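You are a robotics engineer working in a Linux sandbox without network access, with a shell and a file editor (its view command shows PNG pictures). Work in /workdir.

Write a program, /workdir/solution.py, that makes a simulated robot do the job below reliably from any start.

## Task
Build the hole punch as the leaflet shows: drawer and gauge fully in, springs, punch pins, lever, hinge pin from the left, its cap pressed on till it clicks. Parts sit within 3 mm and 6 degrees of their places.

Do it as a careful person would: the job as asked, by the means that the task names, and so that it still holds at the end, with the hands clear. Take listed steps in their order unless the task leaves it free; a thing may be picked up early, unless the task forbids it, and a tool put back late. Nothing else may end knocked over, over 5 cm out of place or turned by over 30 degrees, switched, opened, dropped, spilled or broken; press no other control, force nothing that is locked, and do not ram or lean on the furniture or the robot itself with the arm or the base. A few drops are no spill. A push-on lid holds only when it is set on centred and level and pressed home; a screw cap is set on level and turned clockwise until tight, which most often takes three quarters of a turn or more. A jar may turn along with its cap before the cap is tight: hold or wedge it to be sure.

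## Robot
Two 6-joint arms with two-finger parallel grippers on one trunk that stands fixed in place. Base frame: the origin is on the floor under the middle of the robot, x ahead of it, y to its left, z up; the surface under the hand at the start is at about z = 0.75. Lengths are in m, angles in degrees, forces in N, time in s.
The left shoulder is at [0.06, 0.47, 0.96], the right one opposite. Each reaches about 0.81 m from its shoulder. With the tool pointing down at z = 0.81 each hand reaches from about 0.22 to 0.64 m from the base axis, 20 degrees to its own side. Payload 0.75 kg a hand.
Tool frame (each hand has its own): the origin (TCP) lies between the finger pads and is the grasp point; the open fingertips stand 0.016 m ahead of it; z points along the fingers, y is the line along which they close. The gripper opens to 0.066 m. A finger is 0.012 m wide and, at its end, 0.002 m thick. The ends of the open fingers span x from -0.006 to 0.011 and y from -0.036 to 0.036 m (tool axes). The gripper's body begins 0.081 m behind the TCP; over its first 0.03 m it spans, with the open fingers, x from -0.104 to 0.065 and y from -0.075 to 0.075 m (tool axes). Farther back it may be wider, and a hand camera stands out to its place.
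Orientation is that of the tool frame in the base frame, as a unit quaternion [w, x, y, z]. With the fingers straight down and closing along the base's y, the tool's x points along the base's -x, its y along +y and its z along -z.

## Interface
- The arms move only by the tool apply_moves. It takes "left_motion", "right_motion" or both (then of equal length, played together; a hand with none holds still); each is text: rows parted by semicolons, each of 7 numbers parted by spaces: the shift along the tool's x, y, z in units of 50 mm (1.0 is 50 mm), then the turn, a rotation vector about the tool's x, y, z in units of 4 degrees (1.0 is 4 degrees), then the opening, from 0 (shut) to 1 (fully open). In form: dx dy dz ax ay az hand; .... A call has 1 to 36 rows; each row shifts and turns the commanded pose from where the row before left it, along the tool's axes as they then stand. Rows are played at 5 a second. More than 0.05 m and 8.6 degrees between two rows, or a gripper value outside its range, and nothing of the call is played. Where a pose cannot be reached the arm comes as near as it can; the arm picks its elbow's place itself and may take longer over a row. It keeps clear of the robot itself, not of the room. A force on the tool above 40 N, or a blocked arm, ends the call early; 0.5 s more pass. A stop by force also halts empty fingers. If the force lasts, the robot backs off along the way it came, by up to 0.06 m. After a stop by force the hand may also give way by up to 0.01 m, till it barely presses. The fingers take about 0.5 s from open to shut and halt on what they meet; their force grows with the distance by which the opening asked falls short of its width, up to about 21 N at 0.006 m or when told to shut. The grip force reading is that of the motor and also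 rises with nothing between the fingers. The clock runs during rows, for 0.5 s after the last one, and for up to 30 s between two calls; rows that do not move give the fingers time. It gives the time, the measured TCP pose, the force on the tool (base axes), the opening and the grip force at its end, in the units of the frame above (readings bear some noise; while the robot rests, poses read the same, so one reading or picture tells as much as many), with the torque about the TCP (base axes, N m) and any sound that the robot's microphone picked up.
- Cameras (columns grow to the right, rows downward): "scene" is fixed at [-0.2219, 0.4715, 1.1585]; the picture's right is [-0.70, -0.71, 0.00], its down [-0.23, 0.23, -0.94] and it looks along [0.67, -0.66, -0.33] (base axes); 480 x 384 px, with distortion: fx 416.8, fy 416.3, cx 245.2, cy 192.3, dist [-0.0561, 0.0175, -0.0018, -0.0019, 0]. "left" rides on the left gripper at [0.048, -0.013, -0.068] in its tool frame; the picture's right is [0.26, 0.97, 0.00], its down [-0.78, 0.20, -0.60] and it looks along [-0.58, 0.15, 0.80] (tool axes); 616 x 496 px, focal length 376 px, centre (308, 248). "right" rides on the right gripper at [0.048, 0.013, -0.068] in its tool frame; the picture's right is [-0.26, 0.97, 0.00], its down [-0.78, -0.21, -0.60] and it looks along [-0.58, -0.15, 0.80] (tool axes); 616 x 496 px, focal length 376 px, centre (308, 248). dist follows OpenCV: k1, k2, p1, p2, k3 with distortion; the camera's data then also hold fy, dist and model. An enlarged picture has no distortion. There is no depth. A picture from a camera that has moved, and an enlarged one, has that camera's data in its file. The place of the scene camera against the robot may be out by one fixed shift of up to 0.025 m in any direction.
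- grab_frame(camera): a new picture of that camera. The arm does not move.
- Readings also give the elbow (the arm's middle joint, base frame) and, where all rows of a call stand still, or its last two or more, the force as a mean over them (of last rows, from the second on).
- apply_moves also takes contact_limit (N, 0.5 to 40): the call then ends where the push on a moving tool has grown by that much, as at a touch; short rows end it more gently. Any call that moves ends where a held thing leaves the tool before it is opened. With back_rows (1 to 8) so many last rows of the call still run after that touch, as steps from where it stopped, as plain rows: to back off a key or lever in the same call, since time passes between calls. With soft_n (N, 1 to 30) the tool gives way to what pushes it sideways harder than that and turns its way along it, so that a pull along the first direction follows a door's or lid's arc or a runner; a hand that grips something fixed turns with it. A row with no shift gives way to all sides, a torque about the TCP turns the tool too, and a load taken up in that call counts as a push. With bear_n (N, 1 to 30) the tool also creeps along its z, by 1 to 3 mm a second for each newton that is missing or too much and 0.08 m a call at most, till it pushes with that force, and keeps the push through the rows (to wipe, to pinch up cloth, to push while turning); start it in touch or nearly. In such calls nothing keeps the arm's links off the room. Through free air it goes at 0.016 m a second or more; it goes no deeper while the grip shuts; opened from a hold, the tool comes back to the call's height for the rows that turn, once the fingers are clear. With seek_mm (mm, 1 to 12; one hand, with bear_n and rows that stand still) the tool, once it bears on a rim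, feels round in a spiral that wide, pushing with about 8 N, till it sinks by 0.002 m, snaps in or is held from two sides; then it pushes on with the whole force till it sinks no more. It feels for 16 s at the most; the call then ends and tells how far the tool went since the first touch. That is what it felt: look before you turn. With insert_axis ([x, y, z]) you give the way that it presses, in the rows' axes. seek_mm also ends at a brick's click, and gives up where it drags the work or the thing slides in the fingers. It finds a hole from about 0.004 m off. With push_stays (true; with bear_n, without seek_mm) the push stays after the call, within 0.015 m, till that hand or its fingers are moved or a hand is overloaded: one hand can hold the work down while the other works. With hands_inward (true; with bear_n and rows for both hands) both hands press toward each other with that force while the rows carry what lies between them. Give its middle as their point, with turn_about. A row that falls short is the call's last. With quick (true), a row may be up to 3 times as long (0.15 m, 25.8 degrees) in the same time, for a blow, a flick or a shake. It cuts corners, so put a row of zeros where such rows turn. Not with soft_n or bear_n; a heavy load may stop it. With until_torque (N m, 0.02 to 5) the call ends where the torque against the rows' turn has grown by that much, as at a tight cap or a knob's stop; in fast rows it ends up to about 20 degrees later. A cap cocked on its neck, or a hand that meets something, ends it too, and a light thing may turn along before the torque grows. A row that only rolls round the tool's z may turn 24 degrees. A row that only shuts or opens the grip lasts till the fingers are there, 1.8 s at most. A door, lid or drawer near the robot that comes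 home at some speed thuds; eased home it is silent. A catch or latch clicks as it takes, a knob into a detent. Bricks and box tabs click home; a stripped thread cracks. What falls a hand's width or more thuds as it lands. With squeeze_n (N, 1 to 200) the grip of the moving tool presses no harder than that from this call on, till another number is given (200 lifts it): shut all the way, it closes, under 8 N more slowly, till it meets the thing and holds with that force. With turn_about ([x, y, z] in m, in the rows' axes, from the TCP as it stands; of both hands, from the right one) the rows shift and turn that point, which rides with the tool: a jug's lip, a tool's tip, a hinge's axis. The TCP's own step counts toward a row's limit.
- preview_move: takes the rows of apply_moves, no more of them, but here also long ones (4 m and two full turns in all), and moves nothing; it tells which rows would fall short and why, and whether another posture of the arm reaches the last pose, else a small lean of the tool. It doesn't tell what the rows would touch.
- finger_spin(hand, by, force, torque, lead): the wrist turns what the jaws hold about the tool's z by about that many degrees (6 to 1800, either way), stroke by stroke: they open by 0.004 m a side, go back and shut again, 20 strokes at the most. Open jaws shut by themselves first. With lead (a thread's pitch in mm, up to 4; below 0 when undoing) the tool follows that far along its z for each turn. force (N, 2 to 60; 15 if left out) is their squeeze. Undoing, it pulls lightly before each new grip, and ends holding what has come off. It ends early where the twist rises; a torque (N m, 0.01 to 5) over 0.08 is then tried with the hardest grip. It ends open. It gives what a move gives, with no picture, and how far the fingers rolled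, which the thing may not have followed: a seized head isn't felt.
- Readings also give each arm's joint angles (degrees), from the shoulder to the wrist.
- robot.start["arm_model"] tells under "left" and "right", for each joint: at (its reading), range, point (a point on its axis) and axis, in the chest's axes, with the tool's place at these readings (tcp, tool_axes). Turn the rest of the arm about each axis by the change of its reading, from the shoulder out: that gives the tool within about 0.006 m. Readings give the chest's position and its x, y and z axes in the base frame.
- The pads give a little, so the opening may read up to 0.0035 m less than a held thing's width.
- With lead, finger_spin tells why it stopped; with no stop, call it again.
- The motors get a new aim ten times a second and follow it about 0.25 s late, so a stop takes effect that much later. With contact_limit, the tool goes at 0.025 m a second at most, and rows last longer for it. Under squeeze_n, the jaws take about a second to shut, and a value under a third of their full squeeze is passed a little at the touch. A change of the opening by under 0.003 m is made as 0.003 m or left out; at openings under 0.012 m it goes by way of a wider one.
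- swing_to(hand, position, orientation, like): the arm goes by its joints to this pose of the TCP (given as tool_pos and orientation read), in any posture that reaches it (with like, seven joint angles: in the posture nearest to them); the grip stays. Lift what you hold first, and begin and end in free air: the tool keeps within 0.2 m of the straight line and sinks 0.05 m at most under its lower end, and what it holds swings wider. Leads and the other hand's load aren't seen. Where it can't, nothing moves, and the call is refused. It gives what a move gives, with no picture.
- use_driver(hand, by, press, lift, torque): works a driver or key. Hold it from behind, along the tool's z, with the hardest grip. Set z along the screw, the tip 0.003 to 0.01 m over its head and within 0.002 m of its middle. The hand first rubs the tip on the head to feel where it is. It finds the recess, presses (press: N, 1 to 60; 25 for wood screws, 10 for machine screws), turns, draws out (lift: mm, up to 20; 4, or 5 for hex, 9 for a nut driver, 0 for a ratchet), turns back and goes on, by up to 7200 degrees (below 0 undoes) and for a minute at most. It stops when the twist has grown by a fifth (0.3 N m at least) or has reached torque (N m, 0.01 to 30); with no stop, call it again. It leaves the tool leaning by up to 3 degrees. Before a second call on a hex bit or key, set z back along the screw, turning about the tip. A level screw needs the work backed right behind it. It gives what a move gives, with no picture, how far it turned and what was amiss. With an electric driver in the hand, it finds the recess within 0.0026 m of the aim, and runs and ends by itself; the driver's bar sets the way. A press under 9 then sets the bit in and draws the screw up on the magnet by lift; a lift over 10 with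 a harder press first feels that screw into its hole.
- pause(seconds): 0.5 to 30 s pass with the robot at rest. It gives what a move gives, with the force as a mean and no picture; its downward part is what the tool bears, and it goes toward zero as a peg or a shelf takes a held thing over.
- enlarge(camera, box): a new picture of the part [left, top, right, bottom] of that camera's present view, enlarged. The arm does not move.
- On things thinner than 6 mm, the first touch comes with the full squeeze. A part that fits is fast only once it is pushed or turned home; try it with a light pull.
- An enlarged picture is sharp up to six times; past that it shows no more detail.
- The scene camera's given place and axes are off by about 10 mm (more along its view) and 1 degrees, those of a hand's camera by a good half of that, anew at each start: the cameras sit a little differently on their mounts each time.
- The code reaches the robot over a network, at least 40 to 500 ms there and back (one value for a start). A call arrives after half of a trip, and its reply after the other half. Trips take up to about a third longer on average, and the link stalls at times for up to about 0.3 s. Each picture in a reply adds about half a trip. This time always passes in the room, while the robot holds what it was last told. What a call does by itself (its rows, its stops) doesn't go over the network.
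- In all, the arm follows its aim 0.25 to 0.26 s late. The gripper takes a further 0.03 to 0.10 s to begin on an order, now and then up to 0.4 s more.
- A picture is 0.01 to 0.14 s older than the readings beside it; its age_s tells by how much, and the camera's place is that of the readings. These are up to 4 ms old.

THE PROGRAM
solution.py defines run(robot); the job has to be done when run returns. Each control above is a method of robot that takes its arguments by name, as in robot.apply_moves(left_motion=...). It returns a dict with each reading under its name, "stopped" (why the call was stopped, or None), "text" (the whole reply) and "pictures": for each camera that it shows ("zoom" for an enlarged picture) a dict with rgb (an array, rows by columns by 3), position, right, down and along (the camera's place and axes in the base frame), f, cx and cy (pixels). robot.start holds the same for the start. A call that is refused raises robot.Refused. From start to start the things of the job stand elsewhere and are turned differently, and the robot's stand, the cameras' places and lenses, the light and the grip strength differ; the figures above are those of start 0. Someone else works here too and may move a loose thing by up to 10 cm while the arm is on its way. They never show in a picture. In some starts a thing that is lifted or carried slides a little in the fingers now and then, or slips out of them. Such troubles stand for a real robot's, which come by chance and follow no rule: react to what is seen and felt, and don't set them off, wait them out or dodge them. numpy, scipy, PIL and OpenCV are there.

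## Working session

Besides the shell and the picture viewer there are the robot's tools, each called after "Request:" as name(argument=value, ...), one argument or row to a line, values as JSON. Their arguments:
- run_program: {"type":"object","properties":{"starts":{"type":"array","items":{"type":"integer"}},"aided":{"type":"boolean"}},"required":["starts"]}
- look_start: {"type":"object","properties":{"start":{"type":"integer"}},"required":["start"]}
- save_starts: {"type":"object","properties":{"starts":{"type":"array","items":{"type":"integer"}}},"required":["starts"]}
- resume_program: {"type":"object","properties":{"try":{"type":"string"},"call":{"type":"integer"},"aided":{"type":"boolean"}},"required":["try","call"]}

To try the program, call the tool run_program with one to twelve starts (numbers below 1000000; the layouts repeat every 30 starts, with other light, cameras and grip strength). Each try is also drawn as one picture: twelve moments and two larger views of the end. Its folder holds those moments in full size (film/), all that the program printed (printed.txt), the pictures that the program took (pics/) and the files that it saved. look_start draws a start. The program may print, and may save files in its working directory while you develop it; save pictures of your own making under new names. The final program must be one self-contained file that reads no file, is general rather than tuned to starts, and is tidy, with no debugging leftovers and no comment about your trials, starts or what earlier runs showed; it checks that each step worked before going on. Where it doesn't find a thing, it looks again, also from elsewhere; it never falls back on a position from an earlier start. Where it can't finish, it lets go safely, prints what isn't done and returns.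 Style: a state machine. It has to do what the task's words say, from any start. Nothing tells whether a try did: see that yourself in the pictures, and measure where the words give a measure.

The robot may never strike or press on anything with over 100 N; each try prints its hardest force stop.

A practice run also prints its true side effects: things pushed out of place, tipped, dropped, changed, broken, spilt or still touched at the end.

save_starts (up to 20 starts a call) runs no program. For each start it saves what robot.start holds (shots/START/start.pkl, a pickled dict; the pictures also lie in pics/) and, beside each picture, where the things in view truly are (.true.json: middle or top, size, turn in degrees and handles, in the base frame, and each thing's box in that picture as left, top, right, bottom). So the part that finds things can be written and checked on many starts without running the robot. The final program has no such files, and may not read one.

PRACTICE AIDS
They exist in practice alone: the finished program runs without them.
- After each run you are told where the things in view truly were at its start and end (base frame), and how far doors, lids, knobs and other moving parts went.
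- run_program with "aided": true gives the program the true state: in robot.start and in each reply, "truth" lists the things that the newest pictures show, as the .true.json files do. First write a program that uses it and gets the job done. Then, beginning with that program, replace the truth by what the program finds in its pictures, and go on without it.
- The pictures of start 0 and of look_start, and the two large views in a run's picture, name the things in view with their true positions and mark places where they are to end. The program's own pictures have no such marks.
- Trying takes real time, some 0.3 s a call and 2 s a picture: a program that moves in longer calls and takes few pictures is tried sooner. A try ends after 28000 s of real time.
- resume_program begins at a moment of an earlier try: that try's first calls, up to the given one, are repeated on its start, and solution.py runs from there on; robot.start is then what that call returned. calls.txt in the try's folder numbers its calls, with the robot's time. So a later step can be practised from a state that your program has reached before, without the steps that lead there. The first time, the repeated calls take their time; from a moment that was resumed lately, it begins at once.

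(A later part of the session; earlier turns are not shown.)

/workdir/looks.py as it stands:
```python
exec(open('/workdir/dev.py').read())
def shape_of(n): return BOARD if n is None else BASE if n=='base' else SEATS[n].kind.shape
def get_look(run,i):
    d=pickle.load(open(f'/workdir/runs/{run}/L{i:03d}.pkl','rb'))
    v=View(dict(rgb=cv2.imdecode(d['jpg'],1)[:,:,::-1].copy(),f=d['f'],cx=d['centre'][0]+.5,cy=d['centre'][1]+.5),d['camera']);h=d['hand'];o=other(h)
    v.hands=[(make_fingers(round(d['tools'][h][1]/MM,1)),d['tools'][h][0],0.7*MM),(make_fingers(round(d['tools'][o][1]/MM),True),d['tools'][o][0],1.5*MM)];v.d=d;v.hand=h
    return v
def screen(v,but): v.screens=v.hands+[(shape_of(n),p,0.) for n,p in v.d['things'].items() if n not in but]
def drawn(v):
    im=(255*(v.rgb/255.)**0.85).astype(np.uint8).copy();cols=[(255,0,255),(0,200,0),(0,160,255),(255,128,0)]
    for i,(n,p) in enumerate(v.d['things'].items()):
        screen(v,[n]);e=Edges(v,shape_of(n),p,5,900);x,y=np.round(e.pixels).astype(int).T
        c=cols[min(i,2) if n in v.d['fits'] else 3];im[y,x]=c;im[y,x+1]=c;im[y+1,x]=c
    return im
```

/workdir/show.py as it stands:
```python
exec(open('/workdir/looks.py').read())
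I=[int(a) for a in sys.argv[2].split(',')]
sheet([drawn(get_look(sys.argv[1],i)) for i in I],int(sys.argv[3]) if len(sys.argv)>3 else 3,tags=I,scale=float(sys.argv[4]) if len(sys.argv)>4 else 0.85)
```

Request:
run_program(
  starts=[2019,2021,2025,2028,2030,2032,2023,2036,2039,2013,2015,2034],
)

```text
start 2019: the program ran to its end; ended at 1164 s after 664 calls; force stops 0; side effects: none; picture: runs/043_start2019/film.png
truly, at the start (base frame, m): chip drawer middle [0.373, -0.203, 0.771], turned 95.0 degrees; paper gauge middle [0.343, 0.313, 0.773], turned -90.0 degrees; return spring middle [0.505, 0.144, 0.771], turned 40.0 degrees; punch pin middle [0.53, -0.015, 0.783], turned 99.0 degrees; return spring middle [0.556, 0.201, 0.771], turned -178.0 degrees; punch pin middle [0.537, -0.125, 0.783], turned -90.0 degrees; punch lever middle [0.479, 0.325, 0.779], turned -90.0 degrees; hinge pin middle [0.484, -0.216, 0.774], turned 0.0 degrees; pin cap middle [0.54, -0.228, 0.774], turned -157.0 degrees; punch base middle [0.425, 0.05, 0.806], turned -90.0 degrees; punch parts board middle [0.445, 0.05, 0.765], turned -90.0 degrees; stationery drawer middle [0.414, 0.1, 0.637], slid to 0.0 (shut 0.0, open 0.27); punch leaflet middle [0.705, 0.079, 0.883], turned -90.0 degrees
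truly, at the end (base frame, m): chip drawer middle [0.442, 0.037, 0.775], turned -90.0 degrees; paper gauge middle [0.394, 0.068, 0.782], turned -90.0 degrees; punch pin middle [0.442, 0.085, 0.808], turned 86.0 degrees; return spring middle [0.443, 0.085, 0.812], turned -160.0 degrees; punch lever middle [0.427, 0.049, 0.838], turned -90.0 degrees; hinge pin middle [0.472, 0.049, 0.84], turned -180.0 degrees; punch base middle [0.428, 0.05, 0.806], turned -90.0 degrees
truly, parts that move: stationery drawer slides from 0 (shut) to 270 (open) mm: 0 at the start, 0 to 0 on the way, 0 at the end; white-clipped folder cover turns from 0 (shut) to 182 (open) degrees: -0 at the start, -0 to -0 on the way, -0 at the end; navy folder cover turns from 0 (shut) to 182 (open) degrees: -0 at the start, -0 to -0 on the way, -0 at the end
The hole punch is built.

start 2021: the program ran to its end; ended at 1408 s after 527 calls; force stops 0; side effects: none; picture: runs/043_start2021/film.png
truly, at the start (base frame, m): chip drawer middle [0.286, -0.41, 0.769], turned -51.0 degrees; paper gauge middle [0.284, 0.192, 0.773], turned -70.0 degrees; return spring middle [0.449, 0.017, 0.771], turned 168.0 degrees; punch pin middle [0.411, -0.103, 0.783], turned 169.0 degrees; return spring middle [0.447, 0.119, 0.771], turned -7.0 degrees; punch pin middle [0.466, -0.224, 0.783], turned 12.0 degrees; punch lever middle [0.379, 0.225, 0.779], turned -90.0 degrees; hinge pin middle [0.384, -0.316, 0.774], turned 0.0 degrees; pin cap middle [0.44, -0.328, 0.774], turned -157.0 degrees; punch base middle [0.325, -0.05, 0.806], turned -90.0 degrees; punch parts board middle [0.345, -0.05, 0.765], turned -90.0 degrees; punch leaflet middle [0.601, -0.036, 0.883], turned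 -90.0 degrees
truly, at the end (base frame, m): chip drawer middle [0.34, -0.062, 0.775], turned -89.0 degrees; paper gauge middle [0.292, -0.033, 0.782], turned -89.0 degrees; return spring middle [0.34, -0.084, 0.812], turned 169.0 degrees; punch pin middle [0.339, -0.015, 0.808], turned -124.0 degrees; return spring middle [0.339, -0.015, 0.812], turned -10.0 degrees; punch pin middle [0.34, -0.085, 0.808], turned 58.0 degrees; punch lever middle [0.199, -0.05, 0.771], turned -71.0 degrees; hinge pin middle [0.384, -0.316, 0.774], turned 0.0 degrees; pin cap middle [0.44, -0.328, 0.774], turned -157.0 degrees; index card middle [0.61, 0.32, 0.751], turned -87.0 degrees; punch base middle [0.325, -0.05, 0.806], turned -89.0 degrees; punch parts board middle [0.345, -0.05, 0.765], turned -90.0 degrees
truly, parts that move: white-clipped folder cover turns from 0 (shut) to 182 (open) degrees: -0 at the start, -0 to -0 on the way, -0 at the end; manila folder cover turns from 0 (shut) to 182 (open) degrees: -0 at the start, -0 to -0 on the way, -0 at the end; navy folder cover turns from 0 (shut) to 182 (open) degrees: -0 at the start, -0 to -0 on the way, -0 at the end
Trouble in pick: the drawer is not where it was
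Trouble in relay: there is no way to take the drawer
Trouble in relay: there is no way to take the drawer
Trouble in insert: the robot stopped: stopped in row 4 (left hand): the held thing left the tool; the commanded pose is now the measured one
Trouble in check: the lever is not on the base
Trouble in insert: there is no free way for the right hand
Trouble in insert: there is no free way for the right hand
Not done: lever, hinge pin, cap

start 2025: the program ran to its end; ended at 1131 s after 626 calls; force stops 0; side effects: none; picture: runs/043_start2025/film.png
truly, at the start (base frame, m): chip drawer middle [0.286, -0.331, 0.771], turned -81.0 degrees; paper gauge middle [0.243, 0.163, 0.773], turned -90.0 degrees; return spring middle [0.456, -0.01, 0.771], turned -84.0 degrees; punch pin middle [0.426, -0.16, 0.783], turned 164.0 degrees; return spring middle [0.462, 0.107, 0.771], turned -157.0 degrees; punch pin middle [0.42, -0.284, 0.783], turned -63.0 degrees; punch lever middle [0.379, 0.175, 0.779], turned -90.0 degrees; hinge pin middle [0.385, -0.366, 0.774], turned 0.0 degrees; pin cap middle [0.44, -0.378, 0.774], turned -157.0 degrees; punch base middle [0.325, -0.1, 0.806], turned -90.0 degrees; punch parts board middle [0.345, -0.1, 0.765], turned -90.0 degrees; punch leaflet middle [0.607, -0.109, 0.883], turned -91.0 degrees; index card middle [0.61, 0.27, 0.751], turned -87.0 degrees
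truly, at the end (base frame, m): chip drawer middle [0.34, -0.115, 0.775], turned -91.0 degrees; paper gauge middle [0.293, -0.084, 0.782], turned -91.0 degrees; return spring middle [0.339, -0.137, 0.812], turned 171.0 degrees; punch pin middle [0.341, -0.067, 0.808], turned 73.0 degrees; return spring middle [0.34, -0.067, 0.812], turned -176.0 degrees; punch pin middle [0.34, -0.137, 0.808], turned 12.0 degrees; punch lever middle [0.325, -0.102, 0.838], turned -91.0 degrees; hinge pin middle [0.37, -0.102, 0.84], turned -1.0 degrees; pin cap middle [0.369, -0.167, 0.84], turned 178.0 degrees; punch base middle [0.326, -0.102, 0.806], turned -91.0 degrees; punch parts board middle [0.345, -0.1, 0.765], turned -90.0 degrees; index card middle [0.61, 0.27, 0.751], turned -87.0 degrees
truly, parts that move: white-clipped folder cover turns from 0 (shut) to 182 (open) degrees: -0 at the start, -0 to -0 on the way, -0 at the end; navy folder cover turns from 0 (shut) to 182 (open) degrees: -0 at the start, -0 to -0 on the way, -0 at the end
The hole punch is built.

start 2028: the program ran to its end; ended at 1046 s after 606 calls; force stops 0; side effects: none; picture: runs/043_start2028/film.png
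truly, at the start (base frame, m): chip drawer middle [0.361, -0.147, 0.771], turned 79.0 degrees; paper gauge middle [0.371, 0.407, 0.771], turned -62.0 degrees; return spring middle [0.559, 0.168, 0.771], turned -90.0 degrees; punch pin middle [0.532, -0.02, 0.783], turned 156.0 degrees; return spring middle [0.561, 0.224, 0.771], turned -123.0 degrees; punch pin middle [0.517, -0.118, 0.777], turned 133.0 degrees; punch lever middle [0.479, 0.325, 0.779], turned -90.0 degrees; hinge pin middle [0.485, -0.216, 0.774], turned 0.0 degrees; pin cap middle [0.54, -0.228, 0.774], turned -157.0 degrees; punch base middle [0.425, 0.05, 0.806], turned -90.0 degrees; punch parts board middle [0.445, 0.05, 0.765], turned -90.0 degrees; punch leaflet middle [0.704, 0.063, 0.883], turned -88.0 degrees; stationery drawer middle [0.414, 0.1, 0.637], slid to 0.0 (shut 0.0, open 0.27)
truly, at the end (base frame, m): paper gauge middle [0.391, 0.067, 0.782], turned -90.0 degrees; return spring middle [0.439, 0.014, 0.812], turned -125.0 degrees; punch pin middle [0.439, 0.084, 0.808], turned 157.0 degrees; return spring middle [0.439, 0.084, 0.812], turned -112.0 degrees; punch pin middle [0.439, 0.014, 0.808], turned 146.0 degrees; punch lever middle [0.424, 0.048, 0.838], turned -90.0 degrees; hinge pin middle [0.469, 0.049, 0.84], turned -180.0 degrees; punch base middle [0.425, 0.049, 0.806], turned -90.0 degrees
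truly, parts that move: stationery drawer slides from 0 (shut) to 270 (open) mm: 0 at the start, 0 to 0 on the way, 0 at the end; white-clipped folder cover turns from 0 (shut) to 182 (open) degrees: -0 at the start, -0 to -0 on the way, -0 at the end; navy folder cover turns from 0 (shut) to 182 (open) degrees: -0 at the start, -0 to -0 on the way, -0 at the end
The hole punch is built.

start 2030: the program ran to its end; ended at 1177 s after 613 calls; force stops 0; side effects: none; picture: runs/043_start2030/film.png
truly, at the start (base frame, m): chip drawer middle [0.255, -0.361, 0.771], turned -90.0 degrees; paper gauge middle [0.264, 0.161, 0.773], turned -55.0 degrees; return spring middle [0.467, 0.048, 0.771], turned 45.0 degrees; punch pin middle [0.464, -0.187, 0.783], turned -3.0 degrees; return spring middle [0.416, 0.102, 0.771], turned -95.0 degrees; punch pin middle [0.418, -0.229, 0.783], turned 88.0 degrees; punch lever middle [0.379, 0.175, 0.779], turned -90.0 degrees; hinge pin middle [0.384, -0.366, 0.774], turned 0.0 degrees; pin cap middle [0.44, -0.378, 0.774], turned -157.0 degrees; punch base middle [0.325, -0.1, 0.806], turned -90.0 degrees; punch parts board middle [0.345, -0.1, 0.765], turned -90.0 degrees; punch leaflet middle [0.595, -0.1, 0.883], turned -90.0 degrees; index card middle [0.61, 0.27, 0.751], turned -87.0 degrees
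truly, at the end (base frame, m): chip drawer middle [0.339, -0.113, 0.775], turned -90.0 degrees; paper gauge middle [0.291, -0.083, 0.782], turned -90.0 degrees; return spring middle [0.34, -0.135, 0.812], turned -13.0 degrees; punch pin middle [0.339, -0.065, 0.808], turned -95.0 degrees; return spring middle [0.339, -0.065, 0.812], turned 11.0 degrees; punch pin middle [0.34, -0.136, 0.808], turned -90.0 degrees; punch lever middle [0.324, -0.101, 0.838], turned -90.0 degrees; hinge pin middle [0.369, -0.1, 0.84], turned -180.0 degrees; punch base middle [0.325, -0.1, 0.806], turned -90.0 degrees; punch parts board middle [0.345, -0.1, 0.765], turned -90.0 degrees; index card middle [0.61, 0.27, 0.751], turned -87.0 degrees; punch leaflet middle [0.595, -0.1, 0.883], turned -90.0 degrees
truly, parts that move: white-clipped folder cover turns from 0 (shut) to 182 (open) degrees: -0 at the start, -0 to -0 on the way, -0 at the end; manila folder cover turns from 0 (shut) to 182 (open) degrees: -0 at the start, -0 to -0 on the way, -0 at the end
The hole punch is built.

start 2032: the program ran to its end; ended at 1275 s after 639 calls; force stops 0; side effects: none; picture: runs/043_start2032/film.png
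truly, at the start (base frame, m): chip drawer middle [0.281, -0.408, 0.771], turned 102.0 degrees; paper gauge middle [0.269, 0.15, 0.773], turned -90.0 degrees; return spring middle [0.437, -0.063, 0.771], turned -113.0 degrees; punch pin middle [0.412, -0.251, 0.783], turned -155.0 degrees; return spring middle [0.461, 0.033, 0.771], turned -94.0 degrees; punch pin middle [0.437, -0.325, 0.783], turned -90.0 degrees; punch lever middle [0.379, 0.125, 0.779], turned -90.0 degrees; hinge pin middle [0.385, -0.416, 0.774], turned 0.0 degrees; pin cap middle [0.44, -0.428, 0.774], turned -157.0 degrees; punch base middle [0.325, -0.15, 0.806], turned -90.0 degrees; punch leaflet middle [0.598, -0.148, 0.883], turned -89.0 degrees; punch parts board middle [0.345, -0.15, 0.765], turned -90.0 degrees
truly, at the end (base frame, m): chip drawer middle [0.34, -0.164, 0.775], turned -90.0 degrees; paper gauge middle [0.292, -0.133, 0.782], turned -90.0 degrees; return spring middle [0.339, -0.187, 0.812], turned 128.0 degrees; punch pin middle [0.34, -0.116, 0.808], turned 85.0 degrees; return spring middle [0.34, -0.116, 0.812], turned -146.0 degrees; punch pin middle [0.34, -0.187, 0.808], turned -98.0 degrees; punch lever middle [0.325, -0.152, 0.838], turned -90.0 degrees; hinge pin middle [0.37, -0.151, 0.84], turned 180.0 degrees; pin cap middle [0.37, -0.216, 0.84], turned 180.0 degrees; punch base middle [0.326, -0.151, 0.806], turned -90.0 degrees; punch parts board middle [0.345, -0.15, 0.765], turned -90.0 degrees; punch leaflet middle [0.598, -0.148, 0.883], turned -89.0 degrees; index card middle [0.61, 0.22, 0.751], turned -87.0 degrees
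truly, parts that move: white-clipped folder cover turns from 0 (shut) to 182 (open) degrees: -0 at the start, -0 to -0 on the way, -0 at the end; navy folder cover turns from 0 (shut) to 182 (open) degrees: -0 at the start, -0 to -0 on the way, -0 at the end
Trouble in pick: the robot stopped: stopped in row 6 (right hand): the held thing left the tool; the commanded pose is now the measured one
The hole punch is built.

start 2023: the program ran to its end; ended at 1432 s after 724 calls; force stops 0; side effects: none; picture: runs/043_start2023/film.png
truly, at the start (base frame, m): chip drawer middle [0.297, -0.247, 0.771], turned -112.0 degrees; paper gauge middle [0.243, 0.213, 0.773], turned -90.0 degrees; return spring middle [0.401, 0.057, 0.771], turned -17.0 degrees; punch pin middle [0.455, -0.147, 0.783], turned -32.0 degrees; return spring middle [0.43, 0.125, 0.771], turned -90.0 degrees; punch pin middle [0.437, -0.225, 0.783], turned -90.0 degrees; punch lever middle [0.379, 0.225, 0.779], turned -90.0 degrees; hinge pin middle [0.384, -0.316, 0.774], turned 0.0 degrees; pin cap middle [0.44, -0.328, 0.774], turned -157.0 degrees; punch base middle [0.325, -0.05, 0.806], turned -90.0 degrees; punch parts board middle [0.345, -0.05, 0.765], turned -90.0 degrees; punch leaflet middle [0.606, -0.063, 0.883], turned -91.0 degrees; index card middle [0.61, 0.32, 0.751], turned -87.0 degrees
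truly, at the end (base frame, m): chip drawer middle [0.342, -0.064, 0.775], turned -89.0 degrees; paper gauge middle [0.293, -0.034, 0.782], turned -89.0 degrees; return spring middle [0.342, -0.086, 0.812], turned -64.0 degrees; punch pin middle [0.341, -0.016, 0.808], turned 13.0 degrees; return spring middle [0.341, -0.016, 0.812], turned -113.0 degrees; punch pin middle [0.342, -0.086, 0.808], turned -86.0 degrees; punch lever middle [0.327, -0.051, 0.838], turned -89.0 degrees; hinge pin middle [0.371, -0.05, 0.84], turned 1.0 degrees; pin cap middle [0.372, -0.115, 0.84], turned 177.0 degrees; index card middle [0.61, 0.32, 0.751], turned -87.0 degrees; punch base middle [0.328, -0.051, 0.806], turned -89.0 degrees; punch parts board middle [0.345, -0.05, 0.765], turned -90.0 degrees
truly, parts that move: white-clipped folder cover turns from 0 (shut) to 182 (open) degrees: -0 at the start, -0 to -0 on the way, -0 at the end; navy folder cover turns from 0 (shut) to 182 (open) degrees: -0 at the start, -0 to -0 on the way, -0 at the end
Trouble in insert: the right spring does not go in
The hole punch is built.

start 2036: the program ran to its end; ended at 1320 s after 641 calls; force stops 0; side effects: none; picture: runs/043_start2036/film.png
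truly, at the start (base frame, m): chip drawer middle [0.259, -0.482, 0.771], turned -80.0 degrees; paper gauge middle [0.268, 0.179, 0.773], turned 129.0 degrees; return spring middle [0.448, -0.085, 0.771], turned 65.0 degrees; punch pin middle [0.433, -0.183, 0.783], turned 51.0 degrees; return spring middle [0.43, 0.025, 0.771], turned -90.0 degrees; punch pin middle [0.463, -0.31, 0.783], turned -170.0 degrees; punch lever middle [0.379, 0.125, 0.779], turned -90.0 degrees; hinge pin middle [0.385, -0.416, 0.774], turned 0.0 degrees; pin cap middle [0.44, -0.428, 0.774], turned -157.0 degrees; punch base middle [0.325, -0.15, 0.806], turned -90.0 degrees; punch parts board middle [0.345, -0.15, 0.765], turned -90.0 degrees; punch leaflet middle [0.602, -0.198, 0.883], turned -89.0 degrees
truly, at the end (base frame, m): chip drawer middle [0.34, -0.165, 0.775], turned -91.0 degrees; paper gauge middle [0.293, -0.134, 0.782], turned -91.0 degrees; return spring middle [0.341, -0.188, 0.812], turned -41.0 degrees; punch pin middle [0.341, -0.117, 0.808], turned -56.0 degrees; return spring middle [0.342, -0.117, 0.812], turned -157.0 degrees; punch pin middle [0.34, -0.188, 0.808], turned -157.0 degrees; punch lever middle [0.326, -0.153, 0.838], turned -91.0 degrees; hinge pin middle [0.37, -0.153, 0.84], turned -1.0 degrees; pin cap middle [0.369, -0.218, 0.84], turned -1.0 degrees; punch base middle [0.327, -0.152, 0.806], turned -91.0 degrees; punch parts board middle [0.345, -0.15, 0.765], turned -90.0 degrees; punch leaflet middle [0.602, -0.198, 0.883], turned -89.0 degrees; index card middle [0.61, 0.22, 0.751], turned -87.0 degrees
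truly, parts that move: white-clipped folder cover turns from 0 (shut) to 182 (open) degrees: -0 at the start, -0 to -0 on the way, -0 at the end; manila folder cover turns from 0 (shut) to 182 (open) degrees: -0 at the start, -0 to -0 on the way, -0 at the end
Trouble in pick: the drawer is not where it was
The hole punch is built.

start 2039: the program ran to its end; ended at 1091 s after 577 calls; force stops 0; side effects: none; picture: runs/043_start2039/film.png
truly, at the start (base frame, m): chip drawer middle [0.274, -0.378, 0.771], turned 66.0 degrees; return spring middle [0.456, 0.032, 0.771], turned 3.0 degrees; punch pin middle [0.437, -0.175, 0.783], turned -90.0 degrees; return spring middle [0.407, 0.139, 0.771], turned 14.0 degrees; punch pin middle [0.437, -0.225, 0.783], turned -90.0 degrees; punch lever middle [0.379, 0.225, 0.779], turned -90.0 degrees; hinge pin middle [0.384, -0.316, 0.774], turned 0.0 degrees; pin cap middle [0.44, -0.328, 0.774], turned -157.0 degrees; punch base middle [0.325, -0.05, 0.806], turned -90.0 degrees; punch parts board middle [0.345, -0.05, 0.765], turned -90.0 degrees; punch leaflet middle [0.6, -0.063, 0.883], turned -89.0 degrees; index card middle [0.61, 0.32, 0.751], turned -87.0 degrees
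truly, at the end (base frame, m): chip drawer middle [0.339, -0.064, 0.775], turned -90.0 degrees; paper gauge middle [0.291, -0.034, 0.782], turned -90.0 degrees; return spring middle [0.339, -0.087, 0.812], turned -10.0 degrees; punch pin middle [0.339, -0.016, 0.808], turned -59.0 degrees; return spring middle [0.339, -0.016, 0.812], turned -4.0 degrees; punch pin middle [0.339, -0.086, 0.808], turned -59.0 degrees; punch lever middle [0.324, -0.052, 0.838], turned -90.0 degrees; hinge pin middle [0.369, -0.051, 0.84], turned 0.0 degrees; index card middle [0.61, 0.32, 0.751], turned -87.0 degrees; punch base middle [0.325, -0.052, 0.806], turned -90.0 degrees; punch parts board middle [0.345, -0.05, 0.765], turned -90.0 degrees
truly, parts that move: white-clipped folder cover turns from 0 (shut) to 182 (open) degrees: -0 at the start, -0 to -0 on the way, -0 at the end; navy folder cover turns from 0 (shut) to 182 (open) degrees: -0 at the start, -0 to -0 on the way, -0 at the end
The hole punch is built.

start 2013: the program ran to its end; ended at 1314 s after 709 calls; force stops 0; side effects: none; picture: runs/043_start2013/film.png
truly, at the start (base frame, m): chip drawer middle [0.266, -0.257, 0.771], turned -94.0 degrees; paper gauge middle [0.28, 0.324, 0.769], turned 106.0 degrees; return spring middle [0.43, 0.06, 0.771], turned 113.0 degrees; punch pin middle [0.472, -0.195, 0.783], turned 51.0 degrees; return spring middle [0.444, 0.113, 0.771], turned 89.0 degrees; punch pin middle [0.437, -0.225, 0.783], turned -90.0 degrees; punch lever middle [0.379, 0.225, 0.779], turned -90.0 degrees; hinge pin middle [0.384, -0.316, 0.774], turned 0.0 degrees; pin cap middle [0.44, -0.328, 0.774], turned -157.0 degrees; punch base middle [0.325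, -0.05, 0.806], turned -90.0 degrees; punch parts board middle [0.345, -0.05, 0.765], turned -90.0 degrees; punch leaflet middle [0.605, -0.069, 0.883], turned -87.0 degrees; index card middle [0.61, 0.32, 0.751], turned -87.0 degrees
truly, at the end (base frame, m): chip drawer middle [0.341, -0.064, 0.775], turned -90.0 degrees; paper gauge middle [0.292, -0.033, 0.782], turned -90.0 degrees; return spring middle [0.341, -0.085, 0.812], turned 126.0 degrees; punch pin middle [0.341, -0.086, 0.808], turned 151.0 degrees; punch lever middle [0.326, -0.052, 0.838], turned -90.0 degrees; hinge pin middle [0.371, -0.051, 0.84], turned -180.0 degrees; pin cap middle [0.371, -0.116, 0.84], turned -180.0 degrees; index card middle [0.61, 0.32, 0.751], turned -87.0 degrees; punch base middle [0.327, -0.051, 0.806], turned -90.0 degrees; punch parts board middle [0.345, -0.05, 0.765], turned -90.0 degrees
truly, parts that move: white-clipped folder cover turns from 0 (shut) to 182 (open) degrees: -0 at the start, -0 to -0 on the way, -0 at the end; navy folder cover turns from 0 (shut) to 182 (open) degrees: -0 at the start, -0 to -0 on the way, -0 at the end
Trouble in check: the right spring sits wrongly
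The hole punch is built.

start 2015: the program ran to its end; ended at 632 s after 210 calls; force stops 0; side effects: none; picture: runs/043_start2015/film.png
truly, at the start (base frame, m): chip drawer middle [0.291, -0.4, 0.771], turned -141.0 degrees; paper gauge middle [0.277, 0.187, 0.773], turned 93.0 degrees; return spring middle [0.469, -0.037, 0.771], turned 99.0 degrees; punch pin middle [0.439, -0.222, 0.783], turned 53.0 degrees; return spring middle [0.436, 0.05, 0.771], turned -23.0 degrees; punch pin middle [0.437, -0.325, 0.783], turned -90.0 degrees; punch lever middle [0.379, 0.125, 0.779], turned -90.0 degrees; hinge pin middle [0.384, -0.416, 0.774], turned 0.0 degrees; pin cap middle [0.44, -0.428, 0.774], turned -157.0 degrees; punch base middle [0.325, -0.15, 0.806], turned -90.0 degrees; punch parts board middle [0.345, -0.15, 0.765], turned -90.0 degrees; punch leaflet middle [0.603, -0.13, 0.883], turned -90.0 degrees; index card middle [0.61, 0.22, 0.751], turned -87.0 degrees
truly, at the end (base frame, m): chip drawer middle [0.339, -0.162, 0.775], turned -90.0 degrees; paper gauge middle [0.269, 0.109, 0.769], turned -8.0 degrees; return spring middle [0.469, -0.037, 0.771], turned 99.0 degrees; punch pin middle [0.439, -0.222, 0.783], turned 53.0 degrees; return spring middle [0.436, 0.05, 0.771], turned -23.0 degrees; punch pin middle [0.437, -0.325, 0.783], turned -90.0 degrees; punch lever middle [0.379, 0.125, 0.779], turned -90.0 degrees; hinge pin middle [0.384, -0.416, 0.774], turned 0.0 degrees; pin cap middle [0.44, -0.428, 0.774], turned -157.0 degrees; punch base middle [0.325, -0.15, 0.806], turned -90.0 degrees; punch parts board middle [0.345, -0.15, 0.765], turned -90.0 degrees; punch leaflet middle [0.603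, -0.13, 0.883], turned -90.0 degrees; index card middle [0.61, 0.22, 0.751], turned -87.0 degrees
Trouble in insert: the left hand was stopped on its way: stopped in row 33 (left hand): the held thing left the tool; the commanded pose is now the measured one
Trouble in pick: the fingers did not get the gauge
Trouble in pick: the gauge is not where it was
Trouble in relay: there is no way to take the gauge
Trouble in relay: there is no way to take the gauge
Trouble in pick: the gauge is not where it was
Trouble in relay: there is no way to take the gauge
Not done: gauge, left spring, right spring, left pin, right pin, lever, hinge pin, cap

start 2034: the program ran to its end; ended at 1258 s after 678 calls; force stops 0; side effects: none; picture: runs/043_start2034/film.png
truly, at the start (base frame, m): chip drawer middle [0.29, -0.234, 0.771], turned 126.0 degrees; paper gauge middle [0.243, 0.313, 0.773], turned -90.0 degrees; return spring middle [0.4, 0.176, 0.771], turned -5.0 degrees; punch pin middle [0.431, -0.051, 0.783], turned 11.0 degrees; return spring middle [0.45, 0.192, 0.771], turned -114.0 degrees; punch pin middle [0.437, -0.125, 0.783], turned -90.0 degrees; punch lever middle [0.379, 0.325, 0.779], turned -90.0 degrees; hinge pin middle [0.384, -0.216, 0.774], turned 0.0 degrees; pin cap middle [0.44, -0.228, 0.774], turned -157.0 degrees; punch base middle [0.325, 0.05, 0.806], turned -90.0 degrees; punch parts board middle [0.345, 0.05, 0.765], turned -90.0 degrees; punch leaflet middle [0.607, 0.025, 0.883], turned -90.0 degrees
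truly, at the end (base frame, m): chip drawer middle [0.34, 0.036, 0.775], turned -90.0 degrees; paper gauge middle [0.292, 0.067, 0.782], turned -90.0 degrees; return spring middle [0.339, 0.013, 0.812], turned 126.0 degrees; punch pin middle [0.34, 0.084, 0.808], turned -16.0 degrees; return spring middle [0.34, 0.084, 0.812], turned 154.0 degrees; punch pin middle [0.339, 0.014, 0.808], turned -49.0 degrees; punch lever middle [0.324, 0.048, 0.838], turned -90.0 degrees; hinge pin middle [0.37, 0.049, 0.84], turned 179.0 degrees; pin cap middle [0.369, -0.016, 0.84], turned 168.0 degrees; index card middle [0.61, 0.42, 0.751], turned -87.0 degrees; punch base middle [0.325, 0.049, 0.806], turned -90.0 degrees; punch parts board middle [0.345, 0.05, 0.765], turned -90.0 degrees
truly, parts that move: manila folder cover turns from 0 (shut) to 182 (open) degrees: -0 at the start, -0 to -0 on the way, -0 at the end; white-clipped folder cover turns from 0 (shut) to 182 (open) degrees: -0 at the start, -0 to -0 on the way, -0 at the end; navy folder cover turns from 0 (shut) to 182 (open) degrees: -0 at the start, -0 to -0 on the way, -0 at the end
Trouble in pick: the left spring is not where it was
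Trouble in press: the cap has not clicked
Trouble in press: the cap has not clicked
The hole punch is built.
```

```bash
cd /workdir && cp -r src src_043 && grep -n "====\|PRINT\|find \|stopover\|picked\|STOP\|prefers\|examine\|check " runs/043_start2015/out.txt | cut -c1-200 | tail -50
```

```text
97:[111] PRINT Trouble in insert: the left hand was stopped on its way: stopped in row 33 (left hand): the held thing left the tool; the commanded pose is now the measured one
98:[111] ==== S11 recover gauge ('left', 20) cpu 39 t 240.5
100:[119] ==== S12 choose gauge ('left', 20) cpu 40 t 272.6
101:[119] ==== S13 locate gauge ('left', 20) cpu 40 t 272.6
105:[125] find gauge [-99.71 257.76   0.22] [ 0.03  1.03 -7.84] merit 0.6126400271055054 cpu 44
106:[125] ==== S14 choose gauge ('left', 20) cpu 44 t 288.0
107:[125] ==== S15 pick gauge ('left', 20) cpu 44 t 288.0
110:[128] prefers gauge False
112:[135] PRINT Trouble in pick: the fingers did not get the gauge
113:[135] ==== S16 recover gauge ('left', 20) cpu 44 t 311.6
115:[142] ==== S17 choose gauge ('left', 20) cpu 45 t 336.9
116:[142] ==== S18 locate gauge ('left', 20) cpu 45 t 336.9
120:[148] find gauge [-99.94 267.11  -0.49] [-0.93 -0.36 -8.57] merit 0.6837376490221253 cpu 49
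121:[148] ==== S19 choose gauge ('left', 20) cpu 49 t 352.7
122:[148] ==== S20 pick gauge ('left', 20) cpu 49 t 352.7
125:[151] PRINT Trouble in pick: the gauge is not where it was
126:[151] ==== S21 recover gauge ('left', 20) cpu 49 t 360.4
128:[158] ==== S22 choose gauge ('left', 20) cpu 49 t 386.4
129:[158] ==== S23 locate gauge ('left', 20) cpu 49 t 386.4
133:[164] find gauge [-101.33  253.99    9.17] [-89.27   8.1   -5.  ] merit 1.4609842739325698 cpu 81
134:[164] ==== S24 choose gauge ('left', 20) cpu 81 t 401.1
135:[164] ==== S25 relay gauge None cpu 81 t 401.1
136:[164] stopover gauge None
137:[164] PRINT Trouble in relay: there is no way to take the gauge
138:[164] ==== S26 recover gauge None cpu 81 t 401.1
140:[170] ==== S27 choose gauge None cpu 81 t 455.8
141:[170] ==== S28 locate gauge None cpu 81 t 455.8
145:[176] find gauge [-101.3   254.12    9.22] [-89.03   8.18  -4.97] merit 1.2567610410994634 cpu 108
146:[176] ==== S29 choose gauge None cpu 108 t 470.6
147:[176] ==== S30 relay gauge None cpu 108 t 470.6
148:[176] stopover gauge None
149:[176] PRINT Trouble in relay: there is no way to take the gauge
150:[176] ==== S31 recover gauge None cpu 108 t 470.6
152:[182] ==== S32 choose gauge None cpu 109 t 522.1
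153:[182] ==== S33 locate gauge None cpu 109 t 522.1
157:[188] find gauge [-97.97 266.85  -0.16] [-0.09  1.59 -8.57] merit 0.575128337072504 cpu 113
158:[188] ==== S34 choose gauge None cpu 113 t 538.9
159:[188] ==== S35 pick gauge ('left', 20) cpu 113 t 538.9
162:[191] PRINT Trouble in pick: the gauge is not where it was
163:[191] ==== S36 recover gauge ('left', 20) cpu 113 t 545.7
165:[198] ==== S37 choose gauge ('left', 20) cpu 113 t 571.5
166:[198] ==== S38 locate gauge ('left', 20) cpu 113 t 571.5
170:[204] find gauge [-101.32  254.03    9.17] [-89.31   8.12  -5.01] merit 1.1220011850096818 cpu 134
171:[204] ==== S39 choose gauge ('left', 20) cpu 134 t 586.2
172:[204] ==== S40 relay gauge None cpu 134 t 586.2
173:[204] stopover gauge None
174:[204] PRINT Trouble in relay: there is no way to take the gauge
175:[204] ==== S41 recover gauge None cpu 134 t 586.2
177:[210] DEV STOP
178:[210] PRINT Not done: gauge, left spring, right spring, left pin, right pin, lever, hinge pin, cap
```

```bash
cd /workdir && grep -n "====\|PRINT\|find \|stopover\|picked\|STOP\|examine\|check " runs/043_start2021/out.txt | cut -c1-200 | sed -n '1,200p' | awk 'NR<=36 || NR>=72'
```

```text
1:[0] ==== S01 survey None None cpu 0 t None
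10:[22] find hinge pin [  59.63 -209.55   12.32] [ -0.02  -0.95 -89.3 ] merit 0.8222958576371637 cpu 4
11:[22] find drawer [  -7.5  -397.84   -9.87] [  5.14 -11.38 127.88] merit 1.9644953251143407 cpu 13
12:[22] find cap [ 114.83 -269.41   11.71] [ 0.27 -0.51 90.01] merit 0.5504944198479023 cpu 14
13:[22] find right pin [ 86.35 -52.66  34.31] [ 0.14 -0.   -0.11] merit 1.45074242735271 cpu 15
14:[22] find left pin False merit 0.3730098801336098 cpu 69
17:[26] find left pin [ 140.85 -173.96   34.21] [ 0.01 -0.05 -0.21] merit 0.7233386499364833 cpu 72
24:[43] find lever [ 98.91 275.06  18.6 ] [-0.31  0.   -0.09] merit 1.2990728972637533 cpu 75
25:[43] find gauge [-56.49 283.74  -0.45] [  0.22   0.51 -70.24] merit 1.9671298911239599 cpu 82
26:[43] find right spring [123.92  67.03   0.35] [-0.07  0.09 -0.  ] merit 1.2472316534621801 cpu 83
27:[43] find left spring [122.96 169.35  -0.1 ] [-0.31  0.27 -0.25] merit 0.6310137147499497 cpu 84
28:[44] ==== S02 choose None None cpu 84 t 128.8
29:[44] ==== S03 pick drawer ('right', 20) cpu 85 t 128.8
32:[47] PRINT Trouble in pick: the drawer is not where it was
33:[47] ==== S04 recover drawer ('right', 20) cpu 86 t 134.9
35:[51] ==== S05 choose drawer ('right', 20) cpu 86 t 154.4
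36:[51] ==== S06 locate drawer ('right', 20) cpu 86 t 154.4
40:[57] find drawer False merit 0.4991403775902564 cpu 127
45:[65] find drawer False merit None cpu 226
49:[71] find drawer [164.48 -16.73   0.41] [ -7.03  12.48 -86.41] merit 0.5162281516295082 cpu 320
50:[71] ==== S07 choose drawer ('right', 20) cpu 320 t 254.4
51:[71] ==== S08 relay drawer None cpu 320 t 254.4
52:[71] stopover drawer None
53:[71] PRINT Trouble in relay: there is no way to take the drawer
54:[71] ==== S09 recover drawer None cpu 320 t 254.4
56:[76] ==== S10 choose drawer None cpu 321 t 307.8
57:[76] ==== S11 locate drawer None cpu 321 t 307.8
60:[81] find drawer False merit 0.18165290421793392 cpu 338
65:[89] find drawer [166.84 231.57  -2.95] [ -7.91  11.13 -88.89] merit 0.8141277179547655 cpu 346
66:[89] ==== S12 choose drawer None cpu 346 t 356.5
67:[89] ==== S13 relay drawer None cpu 346 t 356.5
68:[89] stopover drawer None
69:[89] PRINT Trouble in relay: there is no way to take the drawer
70:[89] ==== S14 recover drawer None cpu 346 t 356.5
72:[94] ==== S15 choose drawer None cpu 346 t 383.3
73:[94] ==== S16 locate drawer None cpu 346 t 383.3
270:[296] picked right spring left 20 gap 12.0 slip [-0.48  0.15  0.31 -0.4  -0.52 -0.19]
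271:[296] ==== S35 insert right spring ('left', 20) cpu 637 t 872.5
307:[328] ==== S36 check right spring ('left', 20) cpu 643 t 922.4
313:[332] examine right spring True [0.64 1.06 0.34]
314:[332] check right spring choose [0.64 1.06 0.34] [-0.86  0.7   0.64] [  0.05   0.36 -60.68] base [ 0.18 -0.27  0.31] [-0.02  0.06  0.36]
315:[332] ==== S37 choose right spring ('left', 20) cpu 645 t 922.4
316:[332] ==== S38 pick left pin ('right', 20) cpu 646 t 922.4
321:[344] picked left pin right 20 gap 12.5 slip [-0.11 -0.11  0.46 -0.37 -0.09  0.01]
322:[344] ==== S39 insert left pin ('right', 20) cpu 649 t 954.0
355:[374] ==== S40 check left pin ('right', 20) cpu 654 t 999.1
360:[378] examine left pin True [0.52 0.32 0.45]
361:[378] check left pin choose [0.52 0.32 0.45] [0.02 0.42 0.52] [-0.45  0.13 59.59] base [ 0.17 -0.22  0.39] [0.01 0.05 0.53]
362:[378] ==== S41 choose left pin ('right', 20) cpu 655 t 999.1
363:[378] ==== S42 pick right pin ('right', 20) cpu 655 t 999.1
368:[391] picked right pin right 20 gap 12.5 slip [-0.01 -0.13 -0.24  0.22 -0.72 -0.4 ]
369:[391] ==== S43 insert right pin ('right', 20) cpu 656 t 1023.9
400:[419] ==== S44 check right pin ('right', 20) cpu 662 t 1065.9
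411:[431] examine right pin True [0.51 0.46 0.65]
412:[431] check right pin choose [0.51 0.46 0.65] [-0.47 -0.37  0.51] [ -0.07  -0.83 135.15] base [ 0.1  -0.3   0.42] [-0.02  0.04  0.45]
413:[431] ==== S45 choose right pin ('right', 20) cpu 665 t 1087.8
414:[431] ==== S46 pick lever ('left', 20) cpu 665 t 1087.8
419:[442] picked lever left 20 gap 49.4 slip [-0.61  0.02  0.33  0.1  -0.33  0.07]
420:[442] ==== S47 insert lever ('left', 20) cpu 666 t 1108.9
433:[456] STOPPED stopped in row 4 (left hand): the held thing left the tool; the commanded pose is now the measured one
435:[457] PRINT Trouble in insert: the robot stopped: stopped in row 4 (left hand): the held thing left the tool; the commanded pose is now the measured one
436:[457] ==== S48 recover lever ('left', 20) cpu 668 t 1136.7
438:[463] ==== S49 choose lever ('left', 20) cpu 668 t 1161.9
439:[463] ==== S50 check lever ('left', 20) cpu 668 t 1161.9
446:[470] examine lever False [16.4   0.59  0.48]
455:[479] examine lever False [0. 0. 0.]
456:[479] PRINT Trouble in check: the lever is not on the base
457:[479] ==== S51 recover lever ('left', 20) cpu 677 t 1193.0
459:[483] ==== S52 choose lever ('left', 20) cpu 677 t 1211.2
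460:[483] ==== S53 locate lever ('left', 20) cpu 677 t 1211.2
464:[490] find lever False merit 0.4172926649313916 cpu 698
468:[496] find lever False merit None cpu 730
473:[504] find lever [-85.13   4.2   12.41] [-0.14 -2.08 12.  ] merit 1.9364681357446796 cpu 766
474:[504] ==== S54 choose lever ('left', 20) cpu 766 t 1312.0
475:[504] ==== S55 pick lever ('right', 12) cpu 766 t 1312.0
480:[516] picked lever right 12 gap 49.4 slip [ -3.3    0.36   9.79  -0.4  -29.92   0.26]
481:[516] ==== S56 insert lever ('right', 12) cpu 768 t 1365.8
482:[517] PRINT Trouble in insert: there is no free way for the right hand
483:[517] ==== S57 recover lever ('right', 12) cpu 768 t 1371.2
484:[518] STOPPED stopped in row 7 (right hand): the held thing left the tool; the commanded pose is now the measured one
487:[524] ==== S58 choose lever ('right', 12) cpu 769 t 1395.8
488:[524] ==== S59 insert lever ('right', 12) cpu 769 t 1395.8
489:[524] PRINT Trouble in insert: there is no free way for the right hand
490:[524] ==== S60 recover lever ('right', 12) cpu 769 t 1395.8
492:[527] DEV STOP
493:[527] PRINT Not done: lever, hinge pin, cap
```

```bash
cd /workdir && sed -n 88,135p runs/043_start2015/out.txt | cut -c1-200; python3 show.py 043_start2015 46,47,50,52,53,58 3 0.8; cp pics/a.png pics/b.png
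```

```text
[99] L39 left z1.0 board:1.00/64(1.3,0.1d) gauge:1.00/78(1.2,1.1d)
[100] L40 left z1.0 board:1.00/67(0.1,0.0d) gauge:1.00/80(0.3,0.2d)
[100] prefers gauge False
[102] L41 left z1.0 board:0.99/93(0.2,0.0d) gauge:0.99/92(0.3,0.2d)
[109] L42 left z1.0 board:1.00/77(0.2,0.0d) gauge:0.87/138(0.4,0.5d)
[109] picked gauge left 20 gap 10.0 slip [ 0.65  0.53 -0.63  0.3  -0.53 -0.28]
[109] ==== S10 insert gauge ('left', 20) cpu 39 t 231.5
[110] STOPPED stopped in row 33 (left hand): the held thing left the tool; the commanded pose is now the measured one
[110] TEXT stopped in row 33 (left hand): the held thing left the tool; the commanded pose is now the measured one
[111] PRINT Trouble in insert: the left hand was stopped on its way: stopped in row 33 (left hand): the held thing left the tool; the commanded pose is now the measured one
[111] ==== S11 recover gauge ('left', 20) cpu 39 t 240.5
[117] L43 left z1.0 board:0.97/346(0.9,0.3d) base:0.81/420(0.2,0.2d)
[119] ==== S12 choose gauge ('left', 20) cpu 40 t 272.6
[119] ==== S13 locate gauge ('left', 20) cpu 40 t 272.6
[121] L44 left z1.0 board:0.97/294(0.4,0.1d) base:0.77/108(0.3,0.1d)
[123] L45 left z1.0 board:0.96/169(0.2,0.1d) base:0.80/114(0.4,0.0d)
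[125] L46 left z1.0 board:0.97/214(0.6,0.1d)
[125] find gauge [-99.71 257.76   0.22] [ 0.03  1.03 -7.84] merit 0.6126400271055054 cpu 44
[125] ==== S14 choose gauge ('left', 20) cpu 44 t 288.0
[125] ==== S15 pick gauge ('left', 20) cpu 44 t 288.0
[127] L47 left z1.0 board:0.84/187(0.5,0.1d) gauge:0.83/48(0.7,0.1d)
[128] L48 left z1.0 board:0.85/192(0.1,0.0d) gauge:0.85/51(0.2,0.1d)
[128] prefers gauge False
[130] L49 left z1.0 board:0.81/199(0.3,0.1d) gauge:0.86/62(0.3,0.2d)
[135] PRINT Trouble in pick: the fingers did not get the gauge
[135] ==== S16 recover gauge ('left', 20) cpu 44 t 311.6
[140] L50 left z1.0 board:0.98/336(0.4,0.2d) base:0.80/421(0.2,0.0d)
[142] ==== S17 choose gauge ('left', 20) cpu 45 t 336.9
[142] ==== S18 locate gauge ('left', 20) cpu 45 t 336.9
[144] L51 left z1.0 board:0.97/265(0.4,0.2d) base:0.80/13!(0.0,0.0d)
[146] L52 left z1.0 board:0.96/183(0.6,0.1d) base:0.77/113(0.2,0.1d)
[148] L53 left z1.0 board:0.94/244(0.7,0.0d) base:0.78/297(0.3,0.1d)
[148] find gauge [-99.94 267.11  -0.49] [-0.93 -0.36 -8.57] merit 0.6837376490221253 cpu 49
[148] ==== S19 choose gauge ('left', 20) cpu 49 t 352.7
[148] ==== S20 pick gauge ('left', 20) cpu 49 t 352.7
[150] L54 left z1.0 board:0.84/184(0.3,0.1d) gauge:0.51/79(1.0,0.2d)
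[151] L55 left z1.0 board:0.85/188(0.1,0.0d) gauge:0.39/68!(0.0,0.0d)
[151] PRINT Trouble in pick: the gauge is not where it was
[151] ==== S21 recover gauge ('left', 20) cpu 49 t 360.4
[156] L56 left z1.0 board:0.99/336(0.5,0.2d) base:0.80/416(0.1,0.0d)
[158] ==== S22 choose gauge ('left', 20) cpu 49 t 386.4
[158] ==== S23 locate gauge ('left', 20) cpu 49 t 386.4
[160] L57 left z1.0 board:0.97/248(0.4,0.1d)
[162] L58 left z1.0 board:0.96/297(0.5,0.2d)
[164] L59 left z1.0 board:0.97/134(0.4,0.1d)
[164] find gauge [-101.33  253.99    9.17] [-89.27   8.1   -5.  ] merit 1.4609842739325698 cpu 81
[164] ==== S24 choose gauge ('left', 20) cpu 81 t 401.1
[164] ==== S25 relay gauge None cpu 81 t 401.1
```

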